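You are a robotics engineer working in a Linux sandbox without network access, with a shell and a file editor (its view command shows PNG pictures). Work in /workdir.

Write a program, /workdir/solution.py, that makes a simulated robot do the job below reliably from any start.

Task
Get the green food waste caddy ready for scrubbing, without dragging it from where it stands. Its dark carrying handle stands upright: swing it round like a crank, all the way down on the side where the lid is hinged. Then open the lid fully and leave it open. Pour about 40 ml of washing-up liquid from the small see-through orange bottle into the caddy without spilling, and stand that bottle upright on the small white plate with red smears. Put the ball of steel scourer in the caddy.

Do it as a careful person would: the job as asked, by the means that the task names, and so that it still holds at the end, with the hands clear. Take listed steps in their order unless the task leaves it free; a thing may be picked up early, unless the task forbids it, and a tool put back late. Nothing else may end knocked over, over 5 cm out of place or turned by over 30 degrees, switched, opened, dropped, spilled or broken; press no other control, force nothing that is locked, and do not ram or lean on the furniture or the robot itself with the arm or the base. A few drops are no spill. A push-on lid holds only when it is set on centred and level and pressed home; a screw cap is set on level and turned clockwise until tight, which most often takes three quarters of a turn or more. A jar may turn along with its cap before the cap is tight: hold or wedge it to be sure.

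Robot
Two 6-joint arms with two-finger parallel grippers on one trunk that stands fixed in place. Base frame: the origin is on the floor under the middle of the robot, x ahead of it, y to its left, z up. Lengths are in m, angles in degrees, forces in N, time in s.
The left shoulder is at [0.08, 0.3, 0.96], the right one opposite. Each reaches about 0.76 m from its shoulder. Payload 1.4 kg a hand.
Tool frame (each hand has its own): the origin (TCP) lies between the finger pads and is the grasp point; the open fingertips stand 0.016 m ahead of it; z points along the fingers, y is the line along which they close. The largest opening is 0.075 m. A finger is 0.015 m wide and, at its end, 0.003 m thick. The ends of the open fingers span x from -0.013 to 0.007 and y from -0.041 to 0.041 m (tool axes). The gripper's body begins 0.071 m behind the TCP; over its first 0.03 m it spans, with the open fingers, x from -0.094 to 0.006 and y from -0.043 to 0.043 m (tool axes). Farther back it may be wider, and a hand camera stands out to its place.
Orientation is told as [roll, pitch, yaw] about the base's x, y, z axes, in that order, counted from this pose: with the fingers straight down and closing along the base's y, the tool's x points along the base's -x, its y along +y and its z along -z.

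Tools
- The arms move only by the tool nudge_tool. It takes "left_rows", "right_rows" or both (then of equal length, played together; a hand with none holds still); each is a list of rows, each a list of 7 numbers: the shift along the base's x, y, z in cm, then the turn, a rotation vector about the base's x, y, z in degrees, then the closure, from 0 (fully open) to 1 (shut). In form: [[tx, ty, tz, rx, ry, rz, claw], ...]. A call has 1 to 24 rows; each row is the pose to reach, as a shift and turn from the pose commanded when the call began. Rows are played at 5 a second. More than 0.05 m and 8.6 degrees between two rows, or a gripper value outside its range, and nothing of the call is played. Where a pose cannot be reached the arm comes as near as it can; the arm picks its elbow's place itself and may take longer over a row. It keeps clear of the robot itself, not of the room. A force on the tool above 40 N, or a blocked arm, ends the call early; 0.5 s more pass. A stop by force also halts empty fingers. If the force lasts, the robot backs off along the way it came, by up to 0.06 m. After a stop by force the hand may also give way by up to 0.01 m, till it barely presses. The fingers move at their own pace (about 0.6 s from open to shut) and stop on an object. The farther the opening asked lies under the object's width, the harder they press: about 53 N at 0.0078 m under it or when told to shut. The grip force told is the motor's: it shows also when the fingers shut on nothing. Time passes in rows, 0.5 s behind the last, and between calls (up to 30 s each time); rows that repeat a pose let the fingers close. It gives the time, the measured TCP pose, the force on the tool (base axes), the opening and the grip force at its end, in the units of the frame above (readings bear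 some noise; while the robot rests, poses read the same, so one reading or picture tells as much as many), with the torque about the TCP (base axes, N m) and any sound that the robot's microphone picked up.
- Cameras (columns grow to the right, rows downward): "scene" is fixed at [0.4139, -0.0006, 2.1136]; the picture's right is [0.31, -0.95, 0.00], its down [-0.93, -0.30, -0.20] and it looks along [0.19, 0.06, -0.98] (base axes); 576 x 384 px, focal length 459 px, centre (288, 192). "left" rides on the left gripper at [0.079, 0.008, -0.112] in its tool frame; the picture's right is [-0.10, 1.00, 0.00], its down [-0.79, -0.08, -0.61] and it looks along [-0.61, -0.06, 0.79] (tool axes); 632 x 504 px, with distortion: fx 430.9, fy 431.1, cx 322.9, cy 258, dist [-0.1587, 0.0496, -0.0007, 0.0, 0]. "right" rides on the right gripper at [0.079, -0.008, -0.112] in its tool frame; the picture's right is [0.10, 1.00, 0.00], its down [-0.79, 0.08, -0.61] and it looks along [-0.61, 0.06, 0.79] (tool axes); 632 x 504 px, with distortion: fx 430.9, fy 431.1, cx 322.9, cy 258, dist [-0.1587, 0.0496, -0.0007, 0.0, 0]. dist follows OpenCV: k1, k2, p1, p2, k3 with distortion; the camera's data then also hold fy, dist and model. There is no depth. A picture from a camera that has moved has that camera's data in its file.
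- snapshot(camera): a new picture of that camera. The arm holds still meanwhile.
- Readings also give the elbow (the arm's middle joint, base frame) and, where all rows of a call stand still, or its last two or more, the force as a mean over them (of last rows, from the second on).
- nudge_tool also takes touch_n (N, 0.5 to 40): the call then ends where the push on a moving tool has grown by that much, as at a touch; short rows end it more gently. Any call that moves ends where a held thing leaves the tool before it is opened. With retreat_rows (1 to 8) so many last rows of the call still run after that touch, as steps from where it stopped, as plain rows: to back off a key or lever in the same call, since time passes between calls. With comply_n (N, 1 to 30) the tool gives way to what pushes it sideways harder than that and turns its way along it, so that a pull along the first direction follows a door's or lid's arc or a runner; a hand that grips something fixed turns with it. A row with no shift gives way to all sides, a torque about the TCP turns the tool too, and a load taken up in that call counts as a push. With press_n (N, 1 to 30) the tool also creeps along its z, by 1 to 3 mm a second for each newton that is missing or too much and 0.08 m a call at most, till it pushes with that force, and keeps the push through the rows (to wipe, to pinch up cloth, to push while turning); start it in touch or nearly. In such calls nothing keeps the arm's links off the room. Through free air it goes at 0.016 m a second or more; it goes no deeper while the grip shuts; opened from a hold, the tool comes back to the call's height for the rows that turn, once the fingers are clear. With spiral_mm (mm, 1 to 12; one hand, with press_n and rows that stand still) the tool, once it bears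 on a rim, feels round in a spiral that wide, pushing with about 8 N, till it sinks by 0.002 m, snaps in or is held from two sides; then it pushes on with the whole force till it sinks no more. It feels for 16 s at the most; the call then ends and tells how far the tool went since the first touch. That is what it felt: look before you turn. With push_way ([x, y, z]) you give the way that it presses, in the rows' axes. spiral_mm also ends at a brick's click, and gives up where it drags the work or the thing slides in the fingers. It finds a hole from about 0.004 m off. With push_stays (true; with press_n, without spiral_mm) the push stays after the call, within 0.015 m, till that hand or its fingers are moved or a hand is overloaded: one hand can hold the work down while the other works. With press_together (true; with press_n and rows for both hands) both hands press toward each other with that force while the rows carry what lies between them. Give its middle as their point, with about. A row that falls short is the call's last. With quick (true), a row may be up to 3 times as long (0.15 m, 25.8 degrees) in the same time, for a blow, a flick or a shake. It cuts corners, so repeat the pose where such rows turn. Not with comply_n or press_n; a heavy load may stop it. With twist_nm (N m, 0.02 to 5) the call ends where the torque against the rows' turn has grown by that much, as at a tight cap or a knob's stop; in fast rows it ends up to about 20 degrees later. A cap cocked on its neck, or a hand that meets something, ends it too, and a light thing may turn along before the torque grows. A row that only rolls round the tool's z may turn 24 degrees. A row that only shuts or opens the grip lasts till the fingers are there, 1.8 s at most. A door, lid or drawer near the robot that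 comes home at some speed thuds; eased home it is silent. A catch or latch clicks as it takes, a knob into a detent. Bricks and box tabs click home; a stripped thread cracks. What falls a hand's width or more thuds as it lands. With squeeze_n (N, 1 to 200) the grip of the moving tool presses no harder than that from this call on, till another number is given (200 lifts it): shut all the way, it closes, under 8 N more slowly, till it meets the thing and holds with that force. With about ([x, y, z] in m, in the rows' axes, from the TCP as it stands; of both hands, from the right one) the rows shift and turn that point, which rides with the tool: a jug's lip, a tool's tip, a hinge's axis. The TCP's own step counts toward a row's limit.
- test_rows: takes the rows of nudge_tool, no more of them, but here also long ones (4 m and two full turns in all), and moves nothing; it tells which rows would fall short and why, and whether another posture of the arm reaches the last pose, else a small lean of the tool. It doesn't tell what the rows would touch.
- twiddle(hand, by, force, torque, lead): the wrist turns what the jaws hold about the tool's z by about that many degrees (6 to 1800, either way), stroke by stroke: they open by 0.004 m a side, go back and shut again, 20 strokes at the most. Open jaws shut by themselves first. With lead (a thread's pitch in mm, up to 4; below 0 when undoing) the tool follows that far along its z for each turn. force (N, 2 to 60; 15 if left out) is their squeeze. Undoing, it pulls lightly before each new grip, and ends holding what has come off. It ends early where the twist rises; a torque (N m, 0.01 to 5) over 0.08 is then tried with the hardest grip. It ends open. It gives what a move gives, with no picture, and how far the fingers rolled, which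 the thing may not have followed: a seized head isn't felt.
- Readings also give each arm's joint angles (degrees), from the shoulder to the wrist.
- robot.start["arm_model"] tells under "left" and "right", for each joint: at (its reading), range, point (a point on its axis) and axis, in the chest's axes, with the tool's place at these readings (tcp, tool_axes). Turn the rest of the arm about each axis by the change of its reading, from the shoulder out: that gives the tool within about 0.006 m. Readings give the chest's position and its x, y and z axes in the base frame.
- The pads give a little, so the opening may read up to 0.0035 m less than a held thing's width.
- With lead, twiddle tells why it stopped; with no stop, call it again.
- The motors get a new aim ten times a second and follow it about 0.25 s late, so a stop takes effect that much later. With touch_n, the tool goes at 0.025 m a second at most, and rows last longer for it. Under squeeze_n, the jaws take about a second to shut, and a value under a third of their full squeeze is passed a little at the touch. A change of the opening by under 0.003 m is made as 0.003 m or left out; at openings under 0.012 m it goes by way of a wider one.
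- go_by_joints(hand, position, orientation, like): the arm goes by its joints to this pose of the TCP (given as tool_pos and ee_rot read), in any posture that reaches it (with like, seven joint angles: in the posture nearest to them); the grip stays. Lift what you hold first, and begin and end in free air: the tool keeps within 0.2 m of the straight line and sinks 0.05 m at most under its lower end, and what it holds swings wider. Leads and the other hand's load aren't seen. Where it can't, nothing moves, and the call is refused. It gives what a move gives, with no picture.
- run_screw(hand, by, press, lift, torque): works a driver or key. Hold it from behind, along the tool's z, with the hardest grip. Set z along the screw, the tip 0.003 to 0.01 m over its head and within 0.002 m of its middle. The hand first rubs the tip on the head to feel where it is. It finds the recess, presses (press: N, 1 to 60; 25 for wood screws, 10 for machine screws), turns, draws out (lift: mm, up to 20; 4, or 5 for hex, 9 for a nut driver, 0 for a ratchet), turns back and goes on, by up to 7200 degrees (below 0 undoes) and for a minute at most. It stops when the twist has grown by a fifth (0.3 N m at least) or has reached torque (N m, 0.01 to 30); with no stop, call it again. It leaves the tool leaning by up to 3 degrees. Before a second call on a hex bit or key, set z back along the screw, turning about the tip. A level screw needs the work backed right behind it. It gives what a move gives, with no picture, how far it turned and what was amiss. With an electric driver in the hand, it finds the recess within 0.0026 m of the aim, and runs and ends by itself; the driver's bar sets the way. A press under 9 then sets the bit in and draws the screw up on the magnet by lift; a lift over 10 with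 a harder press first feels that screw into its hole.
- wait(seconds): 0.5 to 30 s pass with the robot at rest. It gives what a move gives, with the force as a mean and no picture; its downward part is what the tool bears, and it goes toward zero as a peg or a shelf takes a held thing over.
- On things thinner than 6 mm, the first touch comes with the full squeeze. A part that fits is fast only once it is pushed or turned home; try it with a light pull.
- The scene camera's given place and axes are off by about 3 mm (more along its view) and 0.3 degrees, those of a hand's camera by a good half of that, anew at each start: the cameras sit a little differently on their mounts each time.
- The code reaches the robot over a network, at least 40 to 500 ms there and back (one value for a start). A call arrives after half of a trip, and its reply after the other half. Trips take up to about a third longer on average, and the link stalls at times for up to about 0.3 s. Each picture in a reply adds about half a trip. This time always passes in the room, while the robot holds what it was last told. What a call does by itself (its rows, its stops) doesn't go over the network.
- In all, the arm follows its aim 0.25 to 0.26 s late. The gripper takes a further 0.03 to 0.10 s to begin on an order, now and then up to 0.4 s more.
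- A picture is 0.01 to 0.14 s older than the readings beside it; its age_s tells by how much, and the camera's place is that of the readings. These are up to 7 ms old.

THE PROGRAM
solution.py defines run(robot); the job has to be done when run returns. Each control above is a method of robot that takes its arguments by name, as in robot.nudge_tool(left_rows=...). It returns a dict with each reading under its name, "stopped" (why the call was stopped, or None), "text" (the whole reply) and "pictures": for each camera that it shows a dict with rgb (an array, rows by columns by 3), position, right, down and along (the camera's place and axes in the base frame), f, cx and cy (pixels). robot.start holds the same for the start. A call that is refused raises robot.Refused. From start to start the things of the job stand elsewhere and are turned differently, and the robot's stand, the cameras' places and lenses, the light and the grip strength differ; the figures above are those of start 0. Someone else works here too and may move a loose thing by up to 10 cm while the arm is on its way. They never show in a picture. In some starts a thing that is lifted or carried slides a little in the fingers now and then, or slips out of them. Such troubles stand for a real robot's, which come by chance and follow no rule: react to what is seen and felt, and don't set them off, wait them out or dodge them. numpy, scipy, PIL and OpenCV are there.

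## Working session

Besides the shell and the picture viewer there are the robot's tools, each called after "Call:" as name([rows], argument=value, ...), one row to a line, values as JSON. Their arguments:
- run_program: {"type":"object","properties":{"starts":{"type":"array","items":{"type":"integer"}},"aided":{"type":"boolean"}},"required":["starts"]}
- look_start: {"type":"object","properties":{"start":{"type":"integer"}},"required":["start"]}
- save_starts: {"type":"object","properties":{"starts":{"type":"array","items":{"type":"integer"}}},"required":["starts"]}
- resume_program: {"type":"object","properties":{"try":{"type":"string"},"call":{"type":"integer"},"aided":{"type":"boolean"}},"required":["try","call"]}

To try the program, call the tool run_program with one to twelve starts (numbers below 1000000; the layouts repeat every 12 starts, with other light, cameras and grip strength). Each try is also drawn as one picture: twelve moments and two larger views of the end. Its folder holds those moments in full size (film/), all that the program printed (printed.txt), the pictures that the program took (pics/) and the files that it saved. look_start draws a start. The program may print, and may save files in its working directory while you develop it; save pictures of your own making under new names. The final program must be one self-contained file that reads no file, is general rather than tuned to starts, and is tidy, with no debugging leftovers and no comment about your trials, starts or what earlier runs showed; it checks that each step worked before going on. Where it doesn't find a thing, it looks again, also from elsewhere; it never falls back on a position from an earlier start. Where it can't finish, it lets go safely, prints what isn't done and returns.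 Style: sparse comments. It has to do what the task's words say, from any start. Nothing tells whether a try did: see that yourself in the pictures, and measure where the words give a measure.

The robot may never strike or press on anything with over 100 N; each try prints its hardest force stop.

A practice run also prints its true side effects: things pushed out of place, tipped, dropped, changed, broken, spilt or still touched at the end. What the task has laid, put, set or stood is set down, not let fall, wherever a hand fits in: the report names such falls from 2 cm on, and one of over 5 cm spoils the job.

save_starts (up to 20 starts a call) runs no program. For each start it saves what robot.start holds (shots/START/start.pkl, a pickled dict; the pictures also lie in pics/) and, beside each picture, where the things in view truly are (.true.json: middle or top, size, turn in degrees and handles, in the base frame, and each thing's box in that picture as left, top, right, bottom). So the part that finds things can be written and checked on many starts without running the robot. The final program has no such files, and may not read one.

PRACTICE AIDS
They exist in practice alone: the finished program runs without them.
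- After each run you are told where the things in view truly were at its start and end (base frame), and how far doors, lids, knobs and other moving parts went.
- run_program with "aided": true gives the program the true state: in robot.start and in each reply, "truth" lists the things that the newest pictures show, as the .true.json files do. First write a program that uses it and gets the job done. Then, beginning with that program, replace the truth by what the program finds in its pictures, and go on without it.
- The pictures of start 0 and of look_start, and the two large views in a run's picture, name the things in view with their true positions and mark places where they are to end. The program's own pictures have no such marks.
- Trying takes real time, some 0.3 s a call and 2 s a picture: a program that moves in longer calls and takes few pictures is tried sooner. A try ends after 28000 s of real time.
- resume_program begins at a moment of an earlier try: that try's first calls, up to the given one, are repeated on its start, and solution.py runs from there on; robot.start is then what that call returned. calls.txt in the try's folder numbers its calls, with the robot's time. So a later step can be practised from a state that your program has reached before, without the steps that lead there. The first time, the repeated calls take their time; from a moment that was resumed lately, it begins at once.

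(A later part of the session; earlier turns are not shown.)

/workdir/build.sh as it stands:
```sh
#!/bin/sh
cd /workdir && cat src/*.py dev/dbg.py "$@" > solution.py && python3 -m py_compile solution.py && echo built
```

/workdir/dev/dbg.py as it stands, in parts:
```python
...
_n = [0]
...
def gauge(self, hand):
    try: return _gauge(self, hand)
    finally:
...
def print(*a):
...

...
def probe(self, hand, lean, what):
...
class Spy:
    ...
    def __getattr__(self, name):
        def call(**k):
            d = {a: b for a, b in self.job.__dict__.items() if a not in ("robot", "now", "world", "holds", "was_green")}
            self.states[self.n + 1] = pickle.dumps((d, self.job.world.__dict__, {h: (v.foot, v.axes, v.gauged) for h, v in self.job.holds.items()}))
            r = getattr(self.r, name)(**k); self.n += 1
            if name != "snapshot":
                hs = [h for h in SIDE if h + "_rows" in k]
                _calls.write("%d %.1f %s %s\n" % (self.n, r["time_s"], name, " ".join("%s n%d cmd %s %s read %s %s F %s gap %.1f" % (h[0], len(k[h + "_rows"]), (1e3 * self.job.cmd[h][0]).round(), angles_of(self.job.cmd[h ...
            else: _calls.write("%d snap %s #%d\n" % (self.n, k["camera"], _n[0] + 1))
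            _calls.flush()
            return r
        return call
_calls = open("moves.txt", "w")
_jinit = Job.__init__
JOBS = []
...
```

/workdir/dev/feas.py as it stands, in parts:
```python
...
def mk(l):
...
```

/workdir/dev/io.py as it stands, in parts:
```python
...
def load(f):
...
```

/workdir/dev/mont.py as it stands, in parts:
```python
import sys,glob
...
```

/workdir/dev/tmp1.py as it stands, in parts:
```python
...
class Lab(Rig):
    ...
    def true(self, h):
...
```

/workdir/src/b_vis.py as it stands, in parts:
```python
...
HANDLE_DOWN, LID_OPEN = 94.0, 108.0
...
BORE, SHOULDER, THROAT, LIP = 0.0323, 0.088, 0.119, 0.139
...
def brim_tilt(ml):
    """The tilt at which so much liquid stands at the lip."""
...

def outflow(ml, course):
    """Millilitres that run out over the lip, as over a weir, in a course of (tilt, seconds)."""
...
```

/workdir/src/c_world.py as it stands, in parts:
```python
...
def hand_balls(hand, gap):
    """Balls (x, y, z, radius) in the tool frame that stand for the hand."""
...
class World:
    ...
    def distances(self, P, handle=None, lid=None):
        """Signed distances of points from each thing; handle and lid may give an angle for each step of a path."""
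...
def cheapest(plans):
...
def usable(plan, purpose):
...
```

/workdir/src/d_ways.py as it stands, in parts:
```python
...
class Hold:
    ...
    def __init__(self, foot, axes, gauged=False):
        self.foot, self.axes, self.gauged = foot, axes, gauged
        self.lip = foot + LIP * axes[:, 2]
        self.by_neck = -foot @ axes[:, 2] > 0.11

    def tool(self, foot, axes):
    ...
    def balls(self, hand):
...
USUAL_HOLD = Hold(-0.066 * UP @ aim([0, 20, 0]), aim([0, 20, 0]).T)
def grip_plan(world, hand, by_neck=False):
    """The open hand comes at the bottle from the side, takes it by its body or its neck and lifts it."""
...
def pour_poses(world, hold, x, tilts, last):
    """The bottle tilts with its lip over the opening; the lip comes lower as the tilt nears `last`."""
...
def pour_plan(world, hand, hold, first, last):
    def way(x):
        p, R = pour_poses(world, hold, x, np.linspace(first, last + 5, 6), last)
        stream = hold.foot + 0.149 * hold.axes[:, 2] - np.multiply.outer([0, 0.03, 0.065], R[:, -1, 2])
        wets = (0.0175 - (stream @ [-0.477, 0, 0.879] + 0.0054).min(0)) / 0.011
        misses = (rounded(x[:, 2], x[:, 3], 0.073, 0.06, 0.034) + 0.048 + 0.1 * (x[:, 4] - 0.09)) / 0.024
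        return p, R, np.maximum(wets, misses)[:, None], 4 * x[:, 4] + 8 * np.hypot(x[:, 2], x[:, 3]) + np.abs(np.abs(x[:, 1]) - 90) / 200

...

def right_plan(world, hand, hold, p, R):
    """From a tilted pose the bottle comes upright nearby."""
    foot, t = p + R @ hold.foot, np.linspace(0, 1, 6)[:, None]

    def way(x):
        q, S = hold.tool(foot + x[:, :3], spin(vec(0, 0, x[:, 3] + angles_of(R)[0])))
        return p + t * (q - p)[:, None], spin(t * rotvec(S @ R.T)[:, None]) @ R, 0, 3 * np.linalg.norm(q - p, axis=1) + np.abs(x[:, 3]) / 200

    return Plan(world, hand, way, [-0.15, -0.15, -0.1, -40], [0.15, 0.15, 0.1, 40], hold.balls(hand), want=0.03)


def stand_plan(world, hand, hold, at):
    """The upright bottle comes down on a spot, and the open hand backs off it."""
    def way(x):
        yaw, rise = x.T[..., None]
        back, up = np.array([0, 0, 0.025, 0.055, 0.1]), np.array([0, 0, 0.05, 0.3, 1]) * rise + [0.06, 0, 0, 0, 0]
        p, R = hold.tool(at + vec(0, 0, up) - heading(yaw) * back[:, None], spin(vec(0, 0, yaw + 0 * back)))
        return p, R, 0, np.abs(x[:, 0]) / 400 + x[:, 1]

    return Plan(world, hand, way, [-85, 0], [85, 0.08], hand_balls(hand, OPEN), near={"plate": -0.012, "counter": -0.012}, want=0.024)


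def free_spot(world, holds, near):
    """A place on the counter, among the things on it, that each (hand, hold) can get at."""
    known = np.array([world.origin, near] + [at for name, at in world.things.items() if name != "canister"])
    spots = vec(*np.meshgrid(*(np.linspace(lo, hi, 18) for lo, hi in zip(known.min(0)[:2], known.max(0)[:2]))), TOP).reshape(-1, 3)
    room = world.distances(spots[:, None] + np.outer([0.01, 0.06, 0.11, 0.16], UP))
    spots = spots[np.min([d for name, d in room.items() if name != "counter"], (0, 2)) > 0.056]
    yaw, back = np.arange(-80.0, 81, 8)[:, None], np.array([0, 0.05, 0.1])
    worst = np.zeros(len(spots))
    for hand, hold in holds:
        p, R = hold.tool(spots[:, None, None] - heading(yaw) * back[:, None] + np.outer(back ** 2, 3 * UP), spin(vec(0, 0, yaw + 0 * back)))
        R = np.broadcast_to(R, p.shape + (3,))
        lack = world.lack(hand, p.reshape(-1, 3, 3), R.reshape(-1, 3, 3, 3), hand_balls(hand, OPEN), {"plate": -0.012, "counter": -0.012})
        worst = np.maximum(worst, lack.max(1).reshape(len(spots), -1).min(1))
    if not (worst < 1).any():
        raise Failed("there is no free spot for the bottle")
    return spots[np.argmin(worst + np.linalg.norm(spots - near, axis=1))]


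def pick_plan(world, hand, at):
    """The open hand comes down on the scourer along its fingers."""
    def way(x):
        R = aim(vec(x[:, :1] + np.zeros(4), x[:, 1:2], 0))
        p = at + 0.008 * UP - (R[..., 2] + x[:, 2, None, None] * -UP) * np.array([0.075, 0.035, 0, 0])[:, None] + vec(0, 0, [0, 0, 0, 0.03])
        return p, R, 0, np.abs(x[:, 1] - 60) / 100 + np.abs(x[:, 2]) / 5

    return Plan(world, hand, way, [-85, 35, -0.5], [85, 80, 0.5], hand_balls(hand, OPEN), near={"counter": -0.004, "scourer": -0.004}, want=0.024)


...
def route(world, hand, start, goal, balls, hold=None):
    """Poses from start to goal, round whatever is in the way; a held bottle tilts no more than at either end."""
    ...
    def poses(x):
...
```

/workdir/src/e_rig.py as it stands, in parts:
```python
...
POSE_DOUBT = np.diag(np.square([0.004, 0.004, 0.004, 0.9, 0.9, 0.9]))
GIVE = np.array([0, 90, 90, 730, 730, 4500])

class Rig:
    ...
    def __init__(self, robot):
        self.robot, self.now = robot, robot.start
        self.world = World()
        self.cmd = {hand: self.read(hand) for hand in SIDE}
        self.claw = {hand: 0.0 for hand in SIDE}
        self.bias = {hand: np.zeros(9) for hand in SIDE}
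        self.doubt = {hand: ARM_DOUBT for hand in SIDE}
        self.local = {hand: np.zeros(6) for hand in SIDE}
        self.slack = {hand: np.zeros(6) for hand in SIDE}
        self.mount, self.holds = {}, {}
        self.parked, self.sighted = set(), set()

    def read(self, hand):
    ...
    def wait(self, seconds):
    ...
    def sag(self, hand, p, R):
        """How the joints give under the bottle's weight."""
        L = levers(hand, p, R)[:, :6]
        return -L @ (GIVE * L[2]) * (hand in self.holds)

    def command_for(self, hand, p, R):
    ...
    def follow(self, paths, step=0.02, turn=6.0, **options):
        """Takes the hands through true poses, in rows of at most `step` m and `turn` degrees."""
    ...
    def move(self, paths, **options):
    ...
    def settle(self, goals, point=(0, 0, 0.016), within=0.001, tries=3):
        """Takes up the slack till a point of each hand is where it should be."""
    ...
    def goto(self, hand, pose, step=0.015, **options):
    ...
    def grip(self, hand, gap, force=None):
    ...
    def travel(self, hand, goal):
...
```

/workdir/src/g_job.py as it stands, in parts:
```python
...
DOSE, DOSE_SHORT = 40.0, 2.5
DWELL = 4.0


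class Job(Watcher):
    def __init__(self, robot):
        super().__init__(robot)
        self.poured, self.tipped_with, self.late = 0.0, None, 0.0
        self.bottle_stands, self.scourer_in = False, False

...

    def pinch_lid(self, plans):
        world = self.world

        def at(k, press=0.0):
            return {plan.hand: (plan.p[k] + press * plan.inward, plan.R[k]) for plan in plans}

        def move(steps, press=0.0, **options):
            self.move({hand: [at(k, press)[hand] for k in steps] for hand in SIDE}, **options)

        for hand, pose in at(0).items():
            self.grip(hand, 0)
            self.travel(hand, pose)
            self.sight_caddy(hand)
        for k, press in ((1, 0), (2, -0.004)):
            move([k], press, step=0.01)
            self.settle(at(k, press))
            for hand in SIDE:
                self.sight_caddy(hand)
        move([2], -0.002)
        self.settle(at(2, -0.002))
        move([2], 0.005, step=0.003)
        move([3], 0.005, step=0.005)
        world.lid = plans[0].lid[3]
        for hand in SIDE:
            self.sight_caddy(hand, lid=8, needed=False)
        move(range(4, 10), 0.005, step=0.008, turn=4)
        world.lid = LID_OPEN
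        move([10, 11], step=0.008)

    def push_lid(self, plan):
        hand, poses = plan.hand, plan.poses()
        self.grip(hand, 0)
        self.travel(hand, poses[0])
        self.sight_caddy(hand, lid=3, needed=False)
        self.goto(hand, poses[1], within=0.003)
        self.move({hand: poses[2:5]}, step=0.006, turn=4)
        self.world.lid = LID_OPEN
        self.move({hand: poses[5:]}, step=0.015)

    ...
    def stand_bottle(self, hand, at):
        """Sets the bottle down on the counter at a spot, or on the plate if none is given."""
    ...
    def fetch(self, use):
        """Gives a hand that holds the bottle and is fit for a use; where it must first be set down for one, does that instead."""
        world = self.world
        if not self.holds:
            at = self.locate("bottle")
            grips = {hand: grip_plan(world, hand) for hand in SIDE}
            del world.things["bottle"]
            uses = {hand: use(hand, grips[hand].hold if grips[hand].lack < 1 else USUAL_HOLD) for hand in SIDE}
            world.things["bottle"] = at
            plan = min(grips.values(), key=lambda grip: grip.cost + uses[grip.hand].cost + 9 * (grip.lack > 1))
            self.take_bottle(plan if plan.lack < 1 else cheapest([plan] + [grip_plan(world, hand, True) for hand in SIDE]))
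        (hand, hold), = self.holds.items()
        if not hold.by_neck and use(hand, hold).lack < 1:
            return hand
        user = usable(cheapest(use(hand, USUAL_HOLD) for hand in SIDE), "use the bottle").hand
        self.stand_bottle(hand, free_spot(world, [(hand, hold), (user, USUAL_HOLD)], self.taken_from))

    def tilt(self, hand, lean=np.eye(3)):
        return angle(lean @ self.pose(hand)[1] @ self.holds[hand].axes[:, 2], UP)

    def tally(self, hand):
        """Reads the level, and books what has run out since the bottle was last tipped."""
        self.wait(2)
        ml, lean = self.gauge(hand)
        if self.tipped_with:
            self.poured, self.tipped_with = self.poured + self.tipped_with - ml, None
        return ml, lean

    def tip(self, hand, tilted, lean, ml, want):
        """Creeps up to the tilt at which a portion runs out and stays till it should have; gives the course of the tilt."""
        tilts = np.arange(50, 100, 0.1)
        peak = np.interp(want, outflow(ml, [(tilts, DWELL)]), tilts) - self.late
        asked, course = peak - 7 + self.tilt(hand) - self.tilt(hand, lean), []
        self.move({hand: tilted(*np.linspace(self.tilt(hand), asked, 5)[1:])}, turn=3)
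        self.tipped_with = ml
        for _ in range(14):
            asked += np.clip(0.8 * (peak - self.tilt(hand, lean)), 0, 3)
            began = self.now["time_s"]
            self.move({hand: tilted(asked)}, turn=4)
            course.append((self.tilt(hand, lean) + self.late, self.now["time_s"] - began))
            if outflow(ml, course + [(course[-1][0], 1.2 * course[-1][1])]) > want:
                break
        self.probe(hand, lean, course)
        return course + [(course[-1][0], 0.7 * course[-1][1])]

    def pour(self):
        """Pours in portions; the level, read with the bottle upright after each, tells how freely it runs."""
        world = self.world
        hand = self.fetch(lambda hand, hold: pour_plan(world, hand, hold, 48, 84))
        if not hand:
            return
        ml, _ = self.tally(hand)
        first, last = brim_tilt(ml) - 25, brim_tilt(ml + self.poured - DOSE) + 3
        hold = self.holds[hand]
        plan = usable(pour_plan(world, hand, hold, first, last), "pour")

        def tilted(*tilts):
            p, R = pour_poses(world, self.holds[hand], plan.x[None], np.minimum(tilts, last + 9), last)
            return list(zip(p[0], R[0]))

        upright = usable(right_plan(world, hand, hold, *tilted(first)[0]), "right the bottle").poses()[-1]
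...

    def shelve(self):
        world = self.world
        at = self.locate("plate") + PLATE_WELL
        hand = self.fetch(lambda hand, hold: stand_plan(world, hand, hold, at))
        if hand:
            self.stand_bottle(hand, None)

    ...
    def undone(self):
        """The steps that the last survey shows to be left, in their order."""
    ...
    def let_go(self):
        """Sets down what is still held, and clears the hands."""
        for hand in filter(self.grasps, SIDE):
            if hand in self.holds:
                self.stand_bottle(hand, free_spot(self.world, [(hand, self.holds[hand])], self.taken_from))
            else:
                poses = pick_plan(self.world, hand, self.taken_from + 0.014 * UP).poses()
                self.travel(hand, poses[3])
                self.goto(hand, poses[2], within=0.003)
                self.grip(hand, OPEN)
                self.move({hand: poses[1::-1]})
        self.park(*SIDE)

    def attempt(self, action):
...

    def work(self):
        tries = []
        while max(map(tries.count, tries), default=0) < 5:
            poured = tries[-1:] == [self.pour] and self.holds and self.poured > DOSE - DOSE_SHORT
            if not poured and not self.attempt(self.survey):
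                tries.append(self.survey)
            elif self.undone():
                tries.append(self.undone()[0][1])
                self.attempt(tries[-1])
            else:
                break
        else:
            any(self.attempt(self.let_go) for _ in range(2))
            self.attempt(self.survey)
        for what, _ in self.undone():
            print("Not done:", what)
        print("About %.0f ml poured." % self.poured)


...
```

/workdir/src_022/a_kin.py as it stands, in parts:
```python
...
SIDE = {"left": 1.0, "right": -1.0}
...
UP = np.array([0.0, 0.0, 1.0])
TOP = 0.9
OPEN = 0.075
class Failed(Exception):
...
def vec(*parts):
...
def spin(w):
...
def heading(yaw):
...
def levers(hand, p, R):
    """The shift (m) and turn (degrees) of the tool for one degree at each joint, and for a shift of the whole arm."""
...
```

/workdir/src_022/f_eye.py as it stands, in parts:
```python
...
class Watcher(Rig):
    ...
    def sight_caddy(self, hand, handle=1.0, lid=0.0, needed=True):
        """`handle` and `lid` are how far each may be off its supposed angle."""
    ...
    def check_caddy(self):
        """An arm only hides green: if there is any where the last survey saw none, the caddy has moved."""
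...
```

```bash
cd /workdir && cp -r src src_023 && python3 - <<'E'
s=open('src/e_rig.py').read()
s=s.replace("GIVE = np.array([0, 90, 90, 730, 730, 4500])","GIVE = np.array([26, 26, 26, 215, 215, 1300])\nBOTTLE_WEIGHT = 3.4")
s=s.replace('''        self.mount, self.holds = {}, {}
''','''        self.push = {hand: np.zeros(3) for hand in SIDE}
        self.mount, self.holds = {}, {}
''')
s=s.replace('''        """How the joints give under the bottle's weight."""
        L = levers(hand, p, R)[:, :6]
        return -L @ (GIVE * L[2]) * (hand in self.holds)
''','''        """How the joints give under the bottle's weight, or the push that the hand is to exert."""
        L = levers(hand, p, R)[:, :6]
        return -L @ (GIVE * ((self.push[hand] + BOTTLE_WEIGHT * UP * (hand in self.holds)) @ L[:3]))
''')
open('src/e_rig.py','w').write(s)

s=open('src/g_job.py').read()
a=s.index('    def pinch_lid'); b=s.index('    def push_lid')
s=s[:a]+'''    def pinch_lid(self, plans):
        world = self.world

        def go(k, away=0.0, **options):
            goals = {plan.hand: (plan.p[k] - away * plan.inward, plan.R[k]) for plan in plans}
            self.move({hand: [pose] for hand, pose in goals.items()}, step=0.008, turn=4)
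            self.settle(goals, **options)

        for plan in plans:
            self.grip(plan.hand, 0)
            self.travel(plan.hand, plan.poses()[0])
            self.sight_caddy(plan.hand)
        for k, away in ((1, 0), (2, 0.004)):
            go(k, away)
            for hand in SIDE:
                self.sight_caddy(hand)
        go(2, 0.0015)
        try:
            for force in (PINCH / 2, PINCH):
                self.push = {plan.hand: force * plan.inward for plan in plans}
                go(2, tries=0)
            for k in range(3, 10):
                go(k, within=0.003, tries=3)
                world.lid = plans[0].lid[k]
                fits = [self.sight_caddy(hand, lid=8, needed=False) for hand in SIDE]
        finally:
            self.push = {hand: np.zeros(3) for hand in SIDE}
        world.lid = LID_OPEN
        go(10, tries=0)
        go(11, tries=0)

'''+s[b:]
s=s.replace("DWELL = 4.0\n","DWELL = 4.0\nPINCH = 6.0\n")
s=s.replace("self.poured, self.tipped_with, self.late = 0.0, None, 0.0","self.poured, self.tipped, self.late = 0.0, None, 0.5")

a=s.index('        user = usable(cheapest(use(hand, USUAL_HOLD)'); b=s.index('    def tilt(self')
s=s[:a]+'''        users = [user for user in SIDE if use(user, USUAL_HOLD).lack < 1]
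        self.stand_bottle(hand, free_spot(world, hand, hold, users, self.taken_from))

'''+s[b:]
s=s.replace("        if not hold.by_neck and use(hand, hold).lack < 1:","        if hold.height < SHOULDER and use(hand, hold).lack < 1:")
s=s.replace("free_spot(self.world, [(hand, self.holds[hand])], self.taken_from)","free_spot(self.world, hand, self.holds[hand], SIDE, self.taken_from)")

a=s.index('    def tally'); b=s.index('    def shelve')
s=s[:a]+'''    def tally(self, hand):
        """Reads the level, and books what has run out since the bottle was last tipped.

        That tells how freely it runs, unless the bottle has slid meanwhile: then the level is no surer than the reckoning.
        """
        self.wait(2)
        ml, lean = self.gauge(hand)
        if self.tipped:
            (before, lip, course), self.tipped = self.tipped, None
            offsets = np.arange(-2.5, 8, 0.1)
            print("round: model %.1f got %.1f ml %.1f brim %.1f late %.1f slid %.1f" % (outflow(before, course), before - ml, before, brim_tilt(before), self.late, 1e3 * np.linalg.norm(self.holds[hand].lip - lip)))
            if np.linalg.norm(self.holds[hand].lip - lip) > 0.0015:
                self.poured += (before - ml + outflow(before, course)) / 2
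            else:
                self.poured += before - ml
                flows = outflow(before, [(tilt + offsets, seconds) for tilt, seconds in course]) + 0.01 * offsets
                self.late += np.interp(before - ml, flows, offsets)
        return ml, lean

    def tip(self, hand, tilted, lean, ml, want):
        """Creeps up to the tilt at which a portion runs out and stays till it should have."""
        tilts = np.arange(50, 100, 0.1)
        peak = np.interp(want, outflow(ml, [(tilts, DWELL)]), tilts) - self.late
        asked, course = peak - 7 + self.tilt(hand) - self.tilt(hand, lean), []
        self.move({hand: tilted(*np.linspace(self.tilt(hand), asked, 5)[1:])}, turn=3)
        self.tipped = ml, self.holds[hand].lip, course
        for _ in range(14):
            asked += np.clip(0.8 * (peak - self.tilt(hand, lean)), 0, 3)
            began = self.now["time_s"]
            self.move({hand: tilted(asked)}, turn=4)
            course.append((self.tilt(hand, lean) + self.late, self.now["time_s"] - began))
            if outflow(ml, course + [(course[-1][0], 1.2 * course[-1][1])]) > want:
                break
        self.probe(hand, lean, course)
        course.append((course[-1][0], 0.7 * course[-1][1]))

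    def pour(self):
        """Pours in portions, and reads the level after each."""
        world = self.world
        hand = self.fetch(lambda hand, hold: pour_plan(world, hand, hold, 52, 84))
        if not hand:
            return
        ml, _ = self.tally(hand)
        first, last, hold = brim_tilt(ml) - 25, brim_tilt(ml + self.poured - DOSE) + 3, self.holds[hand]
        plan = usable(pour_plan(world, hand, hold, first, last), "pour")

        def tilted(*tilts):
            p, R = pour_poses(world, self.holds[hand], plan.x[None], np.minimum(tilts, last + 9), last)
            return list(zip(p[0], R[0]))

        self.travel(hand, tilted(first)[0])
        self.settle({hand: tilted(first)[0]}, within=0.006, tries=1)
        self.sight_caddy(hand, needed=False)
        for _ in range(7):
            self.goto(hand, tilted(first)[0], within=0.004, tries=2)
            self.check_caddy()
            ml, lean = self.tally(hand)
            self.probe(hand, lean, "tilted")
            due, slid = DOSE - self.poured, np.linalg.norm(self.holds[hand].lip - hold.lip)
            if due < DOSE_SHORT or slid > max(0.003, 0.011 * (1.1 - plan.lack)):
                return
            try:
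                self.tip(hand, tilted, lean, ml, min(due, max(due * (0.75 if self.poured > 3 else 0.4), 12)))
            finally:
                self.follow({hand: tilted(*np.linspace(max(self.tilt(hand) - 6, first), first, 5))}, turn=4)

'''+s[b:]
a=s.index('    def work(self)'); b=s.index('        else:\n            any(self.attempt(self.let_go)')
s=s[:a]+'''    def work(self):
        tries, pouring = [], False
        while max(map(tries.count, tries), default=0) < 5:
            if not pouring and not self.attempt(self.survey):
                tries.append(self.survey)
            elif self.undone():
                step = self.undone()[0][1]
                tries.append((step, self.poured // 4))
                pouring = self.attempt(step) and step == self.pour and bool(self.holds)
            else:
                break
'''+s[b:]
open('src/g_job.py','w').write(s)

s=open('src/d_ways.py').read()
a=s.index('def right_plan'); b=s.index('def stand_plan')
s=s[:a]+s[b:]
s=s.replace('''        self.by_neck = -foot @ axes[:, 2] > 0.11
''','''        self.height = -foot @ axes[:, 2]
        self.by_neck = self.height > 0.11
''')
a=s.index('def free_spot'); b=s.index('def pick_plan')
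s=s[:a]+'''def free_spot(world, hand, hold, users, near):
    """A place on the counter, among the things on it, where a hand can stand the bottle and one of the users can take it again."""
    known = np.array([world.origin, near] + [at for name, at in world.things.items() if name != "canister"])
    spots = vec(*np.meshgrid(*(np.linspace(lo, hi, 18) for lo, hi in zip(known.min(0)[:2], known.max(0)[:2]))), TOP).reshape(-1, 3)
    spots = np.vstack([spots, [*near[:2], TOP]])
    room = world.distances(spots[:, None] + np.outer([0.01, 0.06, 0.11, 0.16], UP))
    spots = spots[np.min([d for name, d in room.items() if name != "counter"], (0, 2)) > 0.056]
    yaw, back = np.arange(-80.0, 81, 8)[:, None], np.array([0, 0.05, 0.1])

    def lack(hand, hold):
        p, R = hold.tool(spots[:, None, None] - heading(yaw) * back[:, None] + np.outer(back ** 2, 3 * UP), spin(vec(0, 0, yaw + 0 * back)))
        R = np.broadcast_to(R, p.shape + (3,))
        lacks = world.lack(hand, p.reshape(-1, 3, 3), R.reshape(-1, 3, 3, 3), hand_balls(hand, OPEN), {"plate": -0.012, "counter": -0.012})
        return lacks.max(1).reshape(len(spots), -1).min(1)

    worst = np.maximum(lack(hand, hold), np.min([lack(user, USUAL_HOLD) for user in users], 0)) if users and len(spots) else np.ones(1)
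    if worst.min() >= 1:
        raise Failed("there is no free spot for the bottle")
    return spots[np.argmin(worst + np.linalg.norm(spots - near, axis=1))]


'''+s[b:]
s=s.replace("np.multiply.outer([0, 0.03, 0.065], R[:, -1, 2])","np.multiply.outer([0.02, 0.04, 0.065], R[:, -1, 2])")
s=s.replace("wets = (0.0175 - (stream @ [-0.477, 0, 0.879] + 0.0054).min(0)) / 0.011","wets = (0.0206 - (stream @ [-0.477, 0, 0.879]).min(0)) / 0.0195")
open('src/d_ways.py','w').write(s)
E
cat dev/feas.py | head -60
```

```text
import sys,time
exec(''.join(open(f'/workdir/src/{f}.py').read() for f in ('a_kin','c_world','d_ways')))
np.set_printoptions(precision=3,suppress=True,linewidth=200)
L=[(.691,.137,-39,.638,-.152,.454,-.181,.516,.335),(.527,.021,163,.65,-.192,.467,-.234,.511,.192),(.678,.025,119,.657,-.205,.459,-.243,.524,.172),(.544,.055,105,.659,-.207,.456,-.239,.569,.271),(.597,0,-118,.643,-.289,.448,-.252,.501,.257),(.516,.024,177,.588,-.332,.43,-.3,.395,.235),(.634,-.008,-54,.814,-.249,.597,-.284,.584,.192),(.629,.09,72,.603,-.241,.418,-.187,.544,.264),(.56,.049,29,.737,-.237,.539,-.237,.486,.272),(.507,-.014,155,.661,-.263,.489,-.278,.539,.193),(.505,.094,163,.599,-.195,.43,-.2,.48,.323),(.512,.016,-6,.587,-.231,.419,-.277,.492,.201)]
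def mk(l):
    w=World(); w.origin=np.array([l[0],l[1],TOP]); w.axes=spin([0,0,l[2]])
    b,pl,s=(np.array([l[i],l[i+1],TOP]) for i in (3,5,7))
    w.things={'bottle':b,'plate':pl,'scourer':s,'canister':b+[.12,.06,0]}
    w.back=max(l[0]+.15,l[3]+.1)
    for h in SIDE: w.arms[h]=np.array([[.19,.3*SIDE[h],1.17,.09],[.16,.3*SIDE[h],1.28,.09]])
    return w,b,pl,s
if __name__=='__main__':
  what=sys.argv[1]
  for i,l in enumerate(L):
    w,b,pl,s=mk(l); t=time.time(); print('--',i,l[:3])
    def show(n,p): print('  ',n,p.hand,'lack %.2f cost %.2f'%(p.lack,p.cost),p.x,'%.1fs'%(time.time()-t))
    if 'f' in what:
        for h in SIDE: show('fork',fork_plan(w,h,96))
        show('fork55',cheapest(fork_plan(w,h,55) for h in SIDE))
    w.handle=94.
    if 'h' in what:
        show('hook',cheapest(hook_plan(w,h) for h in SIDE))
        for h in SIDE: show('pinch',pinch_plan(w,h,SIDE[h]*np.sign(w.axes[1,0])))
    w.lid=108.
    if 'b' in what:
        for h in SIDE: show('grip',grip_plan(w,h))
        show('neck',grip_plan(w,'right',True)); del w.things['bottle']
        R=aim([0,20,0]); hold=Hold(np.array([0,0,-.066])@R,R.T)
        for h in SIDE: show('pour',pour_plan(w,h,hold,55,85)); show('stand',stand_plan(w,h,hold,pl+[0,0,.008]))
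    if 's' in what:
        show('pick',pick_plan(w,'left',s+[0,0,.012])); del w.things['scourer']; show('drop',drop_plan(w,'left'))
```

```bash
cd /workdir && sed -i 's/0.011 \* (1.1 - plan.lack)/0.017 * (1.1 - plan.lack)/' src/g_job.py && sed -i "s/for f in ('a_kin','c_world','d_ways')/for f in ('a_kin','b_vis','c_world','d_ways')/" dev/feas.py && cat > t.py <<'E'
import sys
src=open('/workdir/dev/feas.py').read(); exec(src[:src.index("if __name__")])
for i in eval(sys.argv[1]):
    w,b,pl,s=mk(L[i]); w.handle,w.lid=94.,108.; t=time.time()
    grips={h:grip_plan(w,h) for h in SIDE}; neck=grip_plan(w,'right',True); del w.things['bottle']
    uses={h:pour_plan(w,h,grips[h].hold if grips[h].lack<1 else USUAL_HOLD,52,84) for h in SIDE}
    plan=min(grips.values(), key=lambda g: g.cost+uses[g.hand].cost+9*(g.lack>1))
    if plan.lack>1: plan=neck
    h=plan.hand; line='%d grip %s %.2f h %.0f dip %.0f | uses %s'%(i,h[0],plan.lack,plan.hold.height*1e3,plan.x[1],{k[0]:round(v.lack,2) for k,v in uses.items()})
    if plan.hold.by_neck or uses[h].lack>1:
        users=[u for u in SIDE if pour_plan(w,u,USUAL_HOLD,52,84).lack<1]
        try:
            sp=free_spot(w,h,plan.hold,users,b); line+=' relay %s users %s stand %.2f'%(sp,users,stand_plan(w,h,plan.hold,sp).lack)
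            w.things['bottle']=sp; grips={h:grip_plan(w,h) for h in SIDE}; del w.things['bottle']
            uses={h:pour_plan(w,h,grips[h].hold if grips[h].lack<1 else USUAL_HOLD,52,84) for h in SIDE}
            plan=min(grips.values(), key=lambda g: g.cost+uses[g.hand].cost+9*(g.lack>1)); h=plan.hand
            line+=' regrip %s %.2f h %.0f use %.2f'%(h[0],plan.lack,plan.hold.height*1e3,uses[h].lack)
        except Failed as e: print(line,e); continue
    pp=uses[h]; p,R=pour_poses(w,plan.hold,pp.x[None],np.array([52.]),84); tp=(p[0,0],R[0,0])
    line+=' x %s'%pp.x
    try: r=route(w,h,plan.poses()[4],tp,plan.hold.balls(h),plan.hold); line+=' route ok'
    except Failed as e: line+=' ROUTE FAIL'
    sp=stand_plan(w,h,plan.hold,pl+[0,0,.007]); line+=' stand %.2f'%sp.lack
    if sp.lack<1:
      try: r=route(w,h,tp,sp.poses()[0],plan.hold.balls(h),plan.hold); line+=' route ok'
      except Failed as e: line+=' ROUTE FAIL'
    print(line,'%.0fs'%(time.time()-t),flush=True)
E
(python3 t.py "range(6)" > o1.txt 2>&1 & python3 t.py "range(6,12)" > o2.txt 2>&1; wait); cat o1.txt o2.txt
```

```text
0 grip l 0.51 h 84 dip 10 | uses {'l': np.float64(0.0), 'r': np.float64(1.43)} x [-21.384 -88.962  -0.      0.      0.087   0.003] route ok stand 0.00 route ok 2s
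1 grip r 0.00 h 66 dip 20 | uses {'l': np.float64(0.0), 'r': np.float64(0.11)} x [-20.443  71.667   0.001  -0.      0.081   0.001] route ok stand 0.00 route ok 4s
2 grip r 0.00 h 66 dip 20 | uses {'l': np.float64(0.37), 'r': np.float64(1.81)} relay [ 0.588 -0.145  0.9  ] users ['left'] stand 0.21 regrip l 0.06 h 66 use 0.08 x [-43.65   88.588   0.01    0.005   0.11    0.   ] route ok stand 0.00 route ok 6s
3 grip r 0.00 h 66 dip 20 | uses {'l': np.float64(0.02), 'r': np.float64(0.29)} x [ 88.647 -82.634  -0.014  -0.002   0.093   0.001] route ok stand 0.00 route ok 3s
4 grip r 0.00 h 66 dip 20 | uses {'l': np.float64(0.1), 'r': np.float64(0.1)} x [25.186 70.502  0.001 -0.     0.07   0.002] route ok stand 0.00 route ok 3s
5 grip r 0.00 h 66 dip 20 | uses {'l': np.float64(0.0), 'r': np.float64(0.01)} x [-10.91   65.424   0.      0.      0.069   0.002] route ok stand 0.00 route ok 4s
6 grip r 0.86 h 130 dip -4 | uses {'l': np.float64(0.23), 'r': np.float64(0.23)} there is no free spot for the bottle
7 grip r 0.00 h 66 dip 20 | uses {'l': np.float64(0.48), 'r': np.float64(0.36)} x [ 45.737 -85.992  -0.031  -0.003   0.079   0.001] route ok stand 0.00 route ok 3s
8 grip r 0.00 h 81 dip 22 | uses {'l': np.float64(0.06), 'r': np.float64(0.32)} x [ 57.925 -70.109  -0.      0.      0.066   0.001] route ok stand 0.00 route ok 3s
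9 grip r 0.00 h 66 dip 20 | uses {'l': np.float64(0.0), 'r': np.float64(0.03)} x [-27.747  67.528   0.005  -0.002   0.073   0.002] route ok stand 0.00 route ok 4s
10 grip r 0.00 h 66 dip 20 | uses {'l': np.float64(0.0), 'r': np.float64(0.23)} x [-8.685 78.228  0.006 -0.002  0.076  0.001] route ok stand 0.00 route ok 4s
11 grip r 0.00 h 66 dip 20 | uses {'l': np.float64(0.0), 'r': np.float64(0.0)} x [ 31.896 -64.69    0.     -0.      0.067   0.002] route ok stand 0.00 route ok 2s
```

```bash
cd /workdir && cat > t2.py <<'E'
import sys
src=open('/workdir/dev/feas.py').read(); exec(src[:src.index("if __name__")])
w,b,pl,s=mk(L[6]); w.handle,w.lid=94.,108.
neck=grip_plan(w,'right',True); print(neck.x); del w.things['bottle']
world=w
xs=np.arange(.58,.82,.02); ys=np.arange(-.42,-.08,.02)
spots=vec(*np.meshgrid(xs,ys),TOP).reshape(-1,3)
room = world.distances(spots[:, None] + np.outer([0.01, 0.06, 0.11, 0.16], UP))
r=np.min([d for name, d in room.items() if name != "counter"], (0, 2))
yaw, back = np.arange(-80.0, 81, 8)[:, None], np.array([0, 0.05, 0.1])
def lack(hand, hold):
        p, R = hold.tool(spots[:, None, None] - heading(yaw) * back[:, None] + np.outer(back ** 2, 3 * UP), spin(vec(0, 0, yaw + 0 * back)))
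        R = np.broadcast_to(R, p.shape + (3,))
        lacks = world.lack(hand, p.reshape(-1, 3, 3), R.reshape(-1, 3, 3, 3), hand_balls(hand, OPEN), {"plate": -0.012, "counter": -0.012})
        return lacks.max(1).reshape(len(spots), -1).min(1)
a=lack('right',neck.hold); c=lack('right',USUAL_HOLD)
print('     ',' '.join('%11.2f'%x for x in xs))
for j,y in enumerate(ys): print('%.2f'%y,' '.join('%3.0f/%.1f/%.1f'%(1e3*r[k],a[k],c[k]) for k in range(j*len(xs),(j+1)*len(xs))))
E
python3 t2.py; python3 dev/mont.py 1 2 shots/6/pics/000_scene.png; grep -h "can" runs/020_start54/log.txt | head -1
```

```text
[ 3.444 -3.756  0.13   0.006  0.048]
             0.58        0.60        0.62        0.64        0.66        0.68        0.70        0.72        0.74        0.76        0.78        0.80
-0.42  37/0.0/0.0  36/0.0/0.0  38/0.0/0.0  43/0.0/0.0  50/0.0/0.0  59/0.0/0.0  71/0.0/0.0  83/0.0/0.0  97/0.0/0.0 112/0.0/0.0 128/0.0/4.3 114/0.0/5.1
-0.40  17/0.0/0.0  16/0.0/0.0  18/0.0/0.0  24/0.0/0.0  32/0.0/0.0  43/0.0/0.0  55/0.0/0.0  69/0.0/0.0  84/0.0/0.0 100/0.0/0.0 117/0.0/1.2 114/0.0/5.0
-0.38  -3/0.0/0.0  -4/0.0/0.0  -1/0.0/0.0   5/0.0/0.0  15/0.0/0.0  27/0.0/0.0  41/0.0/0.0  56/0.0/0.0  72/0.0/0.0  89/0.0/0.0 107/0.0/1.3 114/0.0/4.9
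-0.36 -10/0.0/0.0 -10/0.0/0.0 -10/0.0/0.0 -10/0.0/0.0  -1/0.0/0.0  13/0.0/0.0  28/0.0/0.0  45/0.0/0.0  62/0.0/0.0  80/0.0/0.1  98/0.0/1.3 114/0.0/4.8
-0.34 -10/0.0/0.0 -10/0.0/0.0 -10/0.0/0.0 -10/0.0/0.0 -10/0.0/0.0   0/0.0/0.0  17/0.0/0.0  35/0.0/0.0  54/0.0/0.4  72/0.0/0.8  91/0.0/2.1 111/0.0/4.8
-0.32 -10/0.0/0.0 -10/0.0/0.0 -10/0.0/0.0 -10/0.0/0.0 -10/0.0/0.0 -10/0.2/0.0   9/0.0/0.0  28/0.0/0.0  47/0.0/0.7  67/0.0/1.8  87/0.0/2.1 106/0.1/4.8
-0.30 -10/0.0/0.0 -10/0.0/0.0 -10/0.3/0.0 -10/0.5/0.0 -10/0.7/0.0 -10/0.7/0.2   4/0.5/0.1  24/0.0/1.3  44/0.0/1.1  64/0.0/2.1  84/0.0/2.1 104/0.0/4.7
-0.28 -10/0.0/0.0 -10/0.1/0.0 -10/0.8/0.0 -10/0.9/0.7 -10/0.9/1.1 -10/0.9/1.1   3/0.8/1.9  23/0.7/1.6  43/0.4/2.1  63/0.6/2.1  83/0.7/2.1 103/0.5/4.8
-0.26 -10/0.0/0.0 -10/0.0/0.0 -10/0.1/0.0 -10/0.8/0.0 -10/0.9/0.9 -10/0.9/1.3   6/0.9/1.5  25/0.9/1.8  45/0.5/2.1  65/0.4/2.1  85/0.5/2.1 104/0.5/4.8
-0.24 -10/0.0/0.0 -10/0.0/0.0 -10/0.0/0.0 -10/0.0/0.0 -10/0.6/0.1  -6/0.9/0.9  12/0.9/1.4  31/0.9/1.5  50/0.9/1.4  69/0.9/2.1  88/0.8/2.1 103/0.5/4.8
-0.22 -10/0.0/0.0 -10/0.0/0.0 -10/0.0/0.0 -10/0.0/0.0 -10/0.3/0.0   5/0.7/0.4  21/0.8/1.0  39/0.9/1.3  57/0.9/1.3  75/0.9/2.1  94/0.9/2.1  98/0.5/4.9
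-0.20 -10/0.0/0.0 -10/0.0/0.0 -10/0.0/0.0  -6/0.0/0.0   5/0.3/0.2  18/0.6/0.6  33/0.7/0.9  49/0.9/1.1  66/0.9/1.4  83/0.8/1.4 101/0.8/2.1  94/0.4/5.0
-0.18   5/0.0/0.0   4/0.0/0.0   7/0.0/0.0  13/0.0/0.1  22/0.5/0.6  33/0.9/1.0  46/0.9/1.2  61/0.9/1.4  77/0.9/1.3  93/0.8/1.4 110/0.6/4.3  94/0.1/5.1
-0.16  25/0.0/0.0  24/0.0/0.0  26/0.0/0.0  31/0.3/0.2  39/0.5/0.9  49/0.8/1.4  61/0.9/1.3  75/0.9/1.6  89/0.9/1.6 104/0.8/1.4 115/0.6/4.5  97/0.1/5.2
-0.14  45/0.0/0.0  44/0.1/0.0  43/0.7/0.7  42/0.9/0.8  45/0.9/1.1  43/0.9/1.6  54/0.9/1.7  65/0.9/1.5  76/0.9/1.5  88/0.7/1.5  99/0.3/4.7 103/0.2/5.3
-0.12  42/0.0/0.0  31/0.4/0.6  24/0.9/1.3  22/0.9/1.4  26/1.0/1.5  28/1.0/1.9  38/0.9/2.1  49/1.0/2.0  60/0.8/1.7  72/0.3/1.6  83/0.4/4.8  95/0.8/5.4
-0.10  28/0.1/0.0  14/0.6/0.9   5/0.9/1.4   3/1.3/1.4   8/1.3/1.9  16/1.4/2.1  23/1.4/2.0  33/1.4/2.1  44/1.3/1.7  55/1.0/2.4  67/1.1/5.0  78/1.5/5.4
  glance {'pla': [597, -286], 'bot': [820, -252], 'sco': [584, 188], 'can': [919, -197]}
```

View /workdir/m.png

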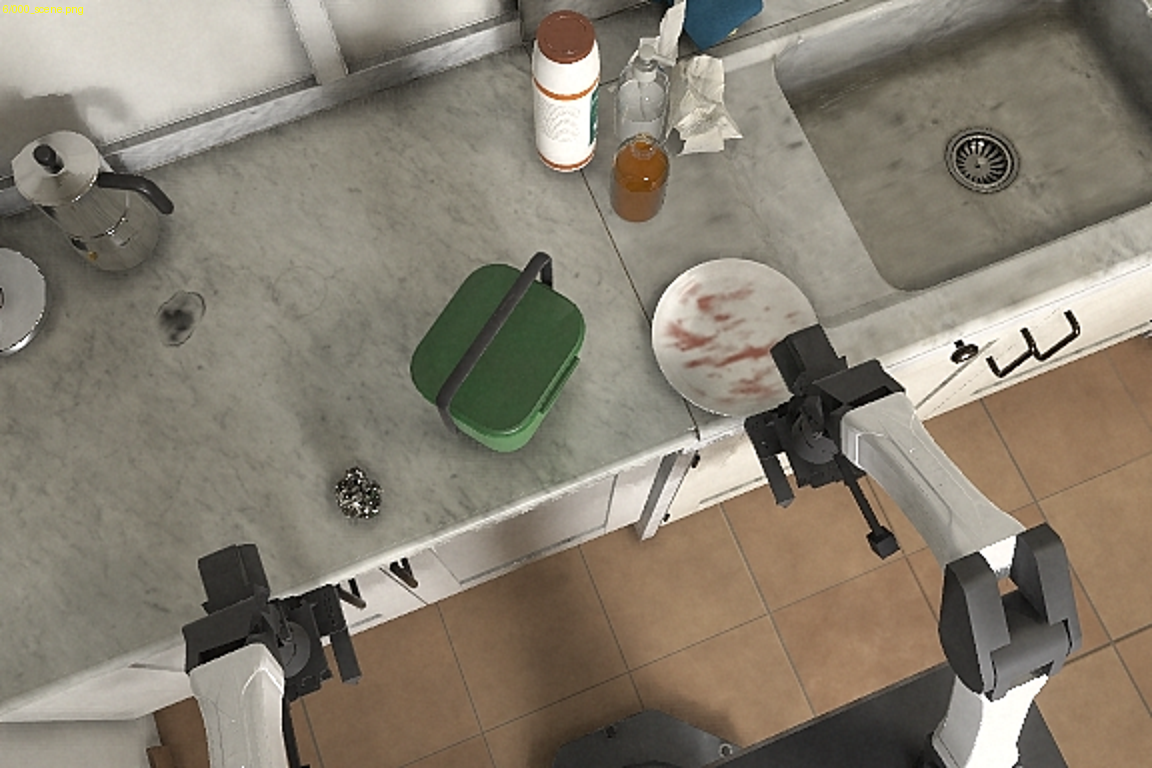

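```bash
cd /workdir && python3 - <<'E'
s=open('src/d_ways.py').read()
s=s.replace('''    known = np.array([world.origin, near] + [at for name, at in world.things.items() if name != "canister"])
''','''    known = np.array([world.origin, near, world.things.get("scourer", near)] + [world.things.get("plate", near) + [0, y, 0] for y in (-0.065, 0.065)])
''')
s=s.replace('''world.things.get("plate", near) + [0, y, 0] for y in (-0.065, 0.065)])''','''at + [0, y, 0] for name, at in world.things.items() if name == "plate" for y in (-0.065, 0.065)])''')
s=s.replace('''    known = np.array([world.origin, near, world.things.get("scourer", near)] + [at + [0, y, 0] for name, at in world.things.items() if name == "plate" for y in (-0.065, 0.065)])
''','''    widths = {"scourer": 0.0, "plate": 0.065}
    known = np.array([world.origin, near] + [world.things[name] + [0, s * widths[name], 0] for name in widths if name in world.things for s in (-1, 1)])
''')
open('src/d_ways.py','w').write(s)
s=open('dev/dbg.py').read()
s=s.replace('''            else: _calls.write("%d snap %s #%d\\n" % (self.n, k["camera"], _n[0] + 1))''','''            else:
                _calls.write("%d snap %s #%d\\n" % (self.n, k["camera"], _n[0] + 1))
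                for t in r.get("truth") or []:
                    if "caddy" in t["name"]: _calls.write("   true %s %s\\n" % (t["name"][:16], {a: b for a, b in t.items() if a not in ("name", "box", "size", "handles")}))''')
open('dev/dbg.py','w').write(s)
E
python3 t.py "[6,2]"; python3 -c "
import json;print(json.dumps(json.load(open('/workdir/shots/3/pics/000_scene.true.json')))[:1500])"; ./build.sh
```

```text
6 grip r 0.86 h 130 dip -4 | uses {'l': np.float64(0.23), 'r': np.float64(0.23)} relay [ 0.746 -0.349  0.9  ] users ['left', 'right'] stand 0.00 regrip r 0.00 h 84 use 0.29 x [13.539 79.507  0.    -0.004  0.077  0.001] route ok stand 0.00 route ok 5s
2 grip r 0.00 h 66 dip 20 | uses {'l': np.float64(0.37), 'r': np.float64(1.81)} relay [ 0.588 -0.139  0.9  ] users ['left'] stand 0.38 regrip l 0.18 h 68 use 0.01 x [-38.244  88.814   0.007   0.001   0.123   0.   ] route ok stand 0.00 route ok 6s
{"time_s": 0.0, "things": [{"name": "food waste caddy handle", "centre": [0.544, 0.056, 1.105], "handles": [[0.544, 0.055, 1.132]], "moves": "turns", "axis": [-0.26, 0.97, 0.0], "pivot": [0.544, 0.055, 1.03], "now": 0.0, "shut_open": [-94.0, 94.0], "box": [280, 82, 345, 173]}, {"name": "food waste caddy lid", "centre": [0.545, 0.055, 1.065], "handles": [[0.617, 0.074, 1.063]], "moves": "turns", "axis": [0.26, -0.97, 0.0], "pivot": [0.476, 0.037, 1.059], "now": -0.0, "shut_open": [0.0, 108.0], "box": [265, 82, 358, 178]}, {"name": "washing-up liquid bottle", "centre": [0.659, -0.207, 0.969], "size": [0.068, 0.067, 0.139], "yaw": 159.0, "tilt": 0, "foot_top_z": [0.9, 1.039], "box": [382, 219, 423, 252]}, {"name": "food waste caddy", "centre": [0.544, 0.055, 0.979], "size": [0.166, 0.14, 0.158], "yaw": 105.0, "tilt": 0, "foot_top_z": [0.9, 1.058]}, {"name": "side plate", "centre":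 [0.456, -0.239, 0.91], "size": [0.2, 0.197, 0.02], "yaw": 165.0, "tilt": 0, "foot_top_z": [0.9, 0.92], "box": [273, 236, 363, 328]}, {"name": "steel scourer", "centre": [0.569, 0.271, 0.912], "size": [0.062, 0.05, 0.025], "yaw": -96.0, "tilt": 0, "foot_top_z": [0.9, 0.925], "box": [273, 36, 296, 64]}, {"name": "left pan cupboard door", "centre": [0.402, 0.484, 0.51], "handles": [[0.355, 0.312, 0.745]], "moves": "turns", "axis": [0.0, 0.0, -1.0], "pivot": [0.393, 0.694, 0.508], "now": 0.0, "shut_open": [0.0, 108.0]}]}
built
```

Call:
run_program(starts=[63,66], aided=true)

```text
start 63: the program ran to its end; ended at 405 s after 322 calls; force stops 0; side effects: none; picture: runs/024_start63/film.png
truly, at the start (base frame, m): food waste caddy handle middle [0.544, 0.056, 1.105], turned to 0.0 degrees (shut -94.0, open 94.0); food waste caddy lid middle [0.545, 0.055, 1.065], turned to -0.0 degrees (shut 0.0, open 108.0); washing-up liquid bottle middle [0.659, -0.207, 0.969], turned 159.0 degrees; food waste caddy middle [0.544, 0.055, 0.979], turned 105.0 degrees; side plate middle [0.457, -0.24, 0.91], turned 167.0 degrees; steel scourer middle [0.569, 0.271, 0.912], turned -96.0 degrees; left pan cupboard door middle [0.402, 0.484, 0.51], turned to 0.0 degrees (shut 0.0, open 108.0)
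truly, at the end (base frame, m): food waste caddy handle middle [0.475, 0.028, 1.025], turned to -94.0 degrees (shut -94.0, open 94.0); food waste caddy lid middle [0.453, 0.021, 1.126], turned to 108.0 degrees (shut 0.0, open 108.0); washing-up liquid bottle middle [0.468, -0.237, 0.976], turned 108.0 degrees; food waste caddy middle [0.546, 0.051, 0.979], turned 108.0 degrees; side plate middle [0.457, -0.24, 0.91], turned 167.0 degrees; steel scourer middle [0.524, 0.078, 0.916], turned -154.0 degrees
truly, parts that move: food waste caddy handle turns from -94 (shut) to 94 (open) degrees: 0 at the start, -94 to 0 on the way, -94 at the end; food waste caddy lid turns from 0 (shut) to 108 (open) degrees: -0 at the start, -0 to 108 on the way, 108 at the end; left pan cupboard door turns from 0 (shut) to 108 (open) degrees: 0 at the start, 0 to 0 on the way, 0 at the end; soap pump slides from 0 (shut) to 9 (open) mm: -0 at the start, -0 to -0 on the way, -0 at the end
Trouble: the caddy is not where it was
Trouble: the scourer is not where it was
Trouble: the scourer is not where it was
Trouble: the scourer is not where it was
Trouble: the scourer is not where it was
Not done: the scourer is not in the caddy
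About 40 ml poured.

start 66: the program ran to its end; ended at 312 s after 208 calls; force stops 0; side effects: caddy tipped; spilled 44 ml or g; caddy was pushed out of place; something was spilt; picture: runs/024_start66/film.png
truly, at the start (base frame, m): food waste caddy handle middle [0.634, -0.008, 1.105], turned to 0.0 degrees (shut -94.0, open 94.0); food waste caddy lid middle [0.633, -0.009, 1.065], turned to -0.0 degrees (shut 0.0, open 108.0); washing-up liquid bottle middle [0.814, -0.249, 0.969], turned 101.0 degrees; food waste caddy middle [0.634, -0.008, 0.979], turned -54.0 degrees; side plate middle [0.597, -0.284, 0.91], turned -103.0 degrees; steel scourer middle [0.584, 0.192, 0.912], turned 19.0 degrees; left pan cupboard door middle [0.552, 0.434, 0.51], turned to 0.0 degrees (shut 0.0, open 108.0)
truly, at the end (base frame, m): food waste caddy handle middle [0.759, 0.086, 0.926], turned to -66.3 degrees (shut -94.0, open 94.0); food waste caddy lid middle [0.815, 0.129, 0.915], turned to 108.0 degrees (shut 0.0, open 108.0); washing-up liquid bottle middle [0.607, -0.279, 0.976], turned 101.0 degrees; food waste caddy middle [0.682, 0.028, 0.971], turned -53.0 degrees; side plate middle [0.598, -0.283, 0.91], turned -104.0 degrees; steel scourer middle [0.584, 0.192, 0.912], turned 19.0 degrees
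truly, parts that move: food waste caddy handle turns from -94 (shut) to 94 (open) degrees: 0 at the start, -94 to 0 on the way, -66.3 at the end; food waste caddy lid turns from 0 (shut) to 108 (open) degrees: -0 at the start, -0 to 108 on the way, 108 at the end; left pan cupboard door turns from 0 (shut) to 108 (open) degrees: 0 at the start, 0 to 0 on the way, 0 at the end; soap pump slides from 0 (shut) to 9 (open) mm: -0 at the start, -0 to -0 on the way, -0 at the end; hot tap turns from 0 (shut) to 90 (open) degrees: 0 at the start, 0 to 0 on the way, 0 at the end
Trouble: the bottle is not where it was
Trouble: the bottle is not where it was
Trouble: the bottle is not where it was
Trouble: the bottle is not where it was
Not done: the bottle is not on the plate
Not done: the scourer is not in the caddy
About 41 ml poured.
```

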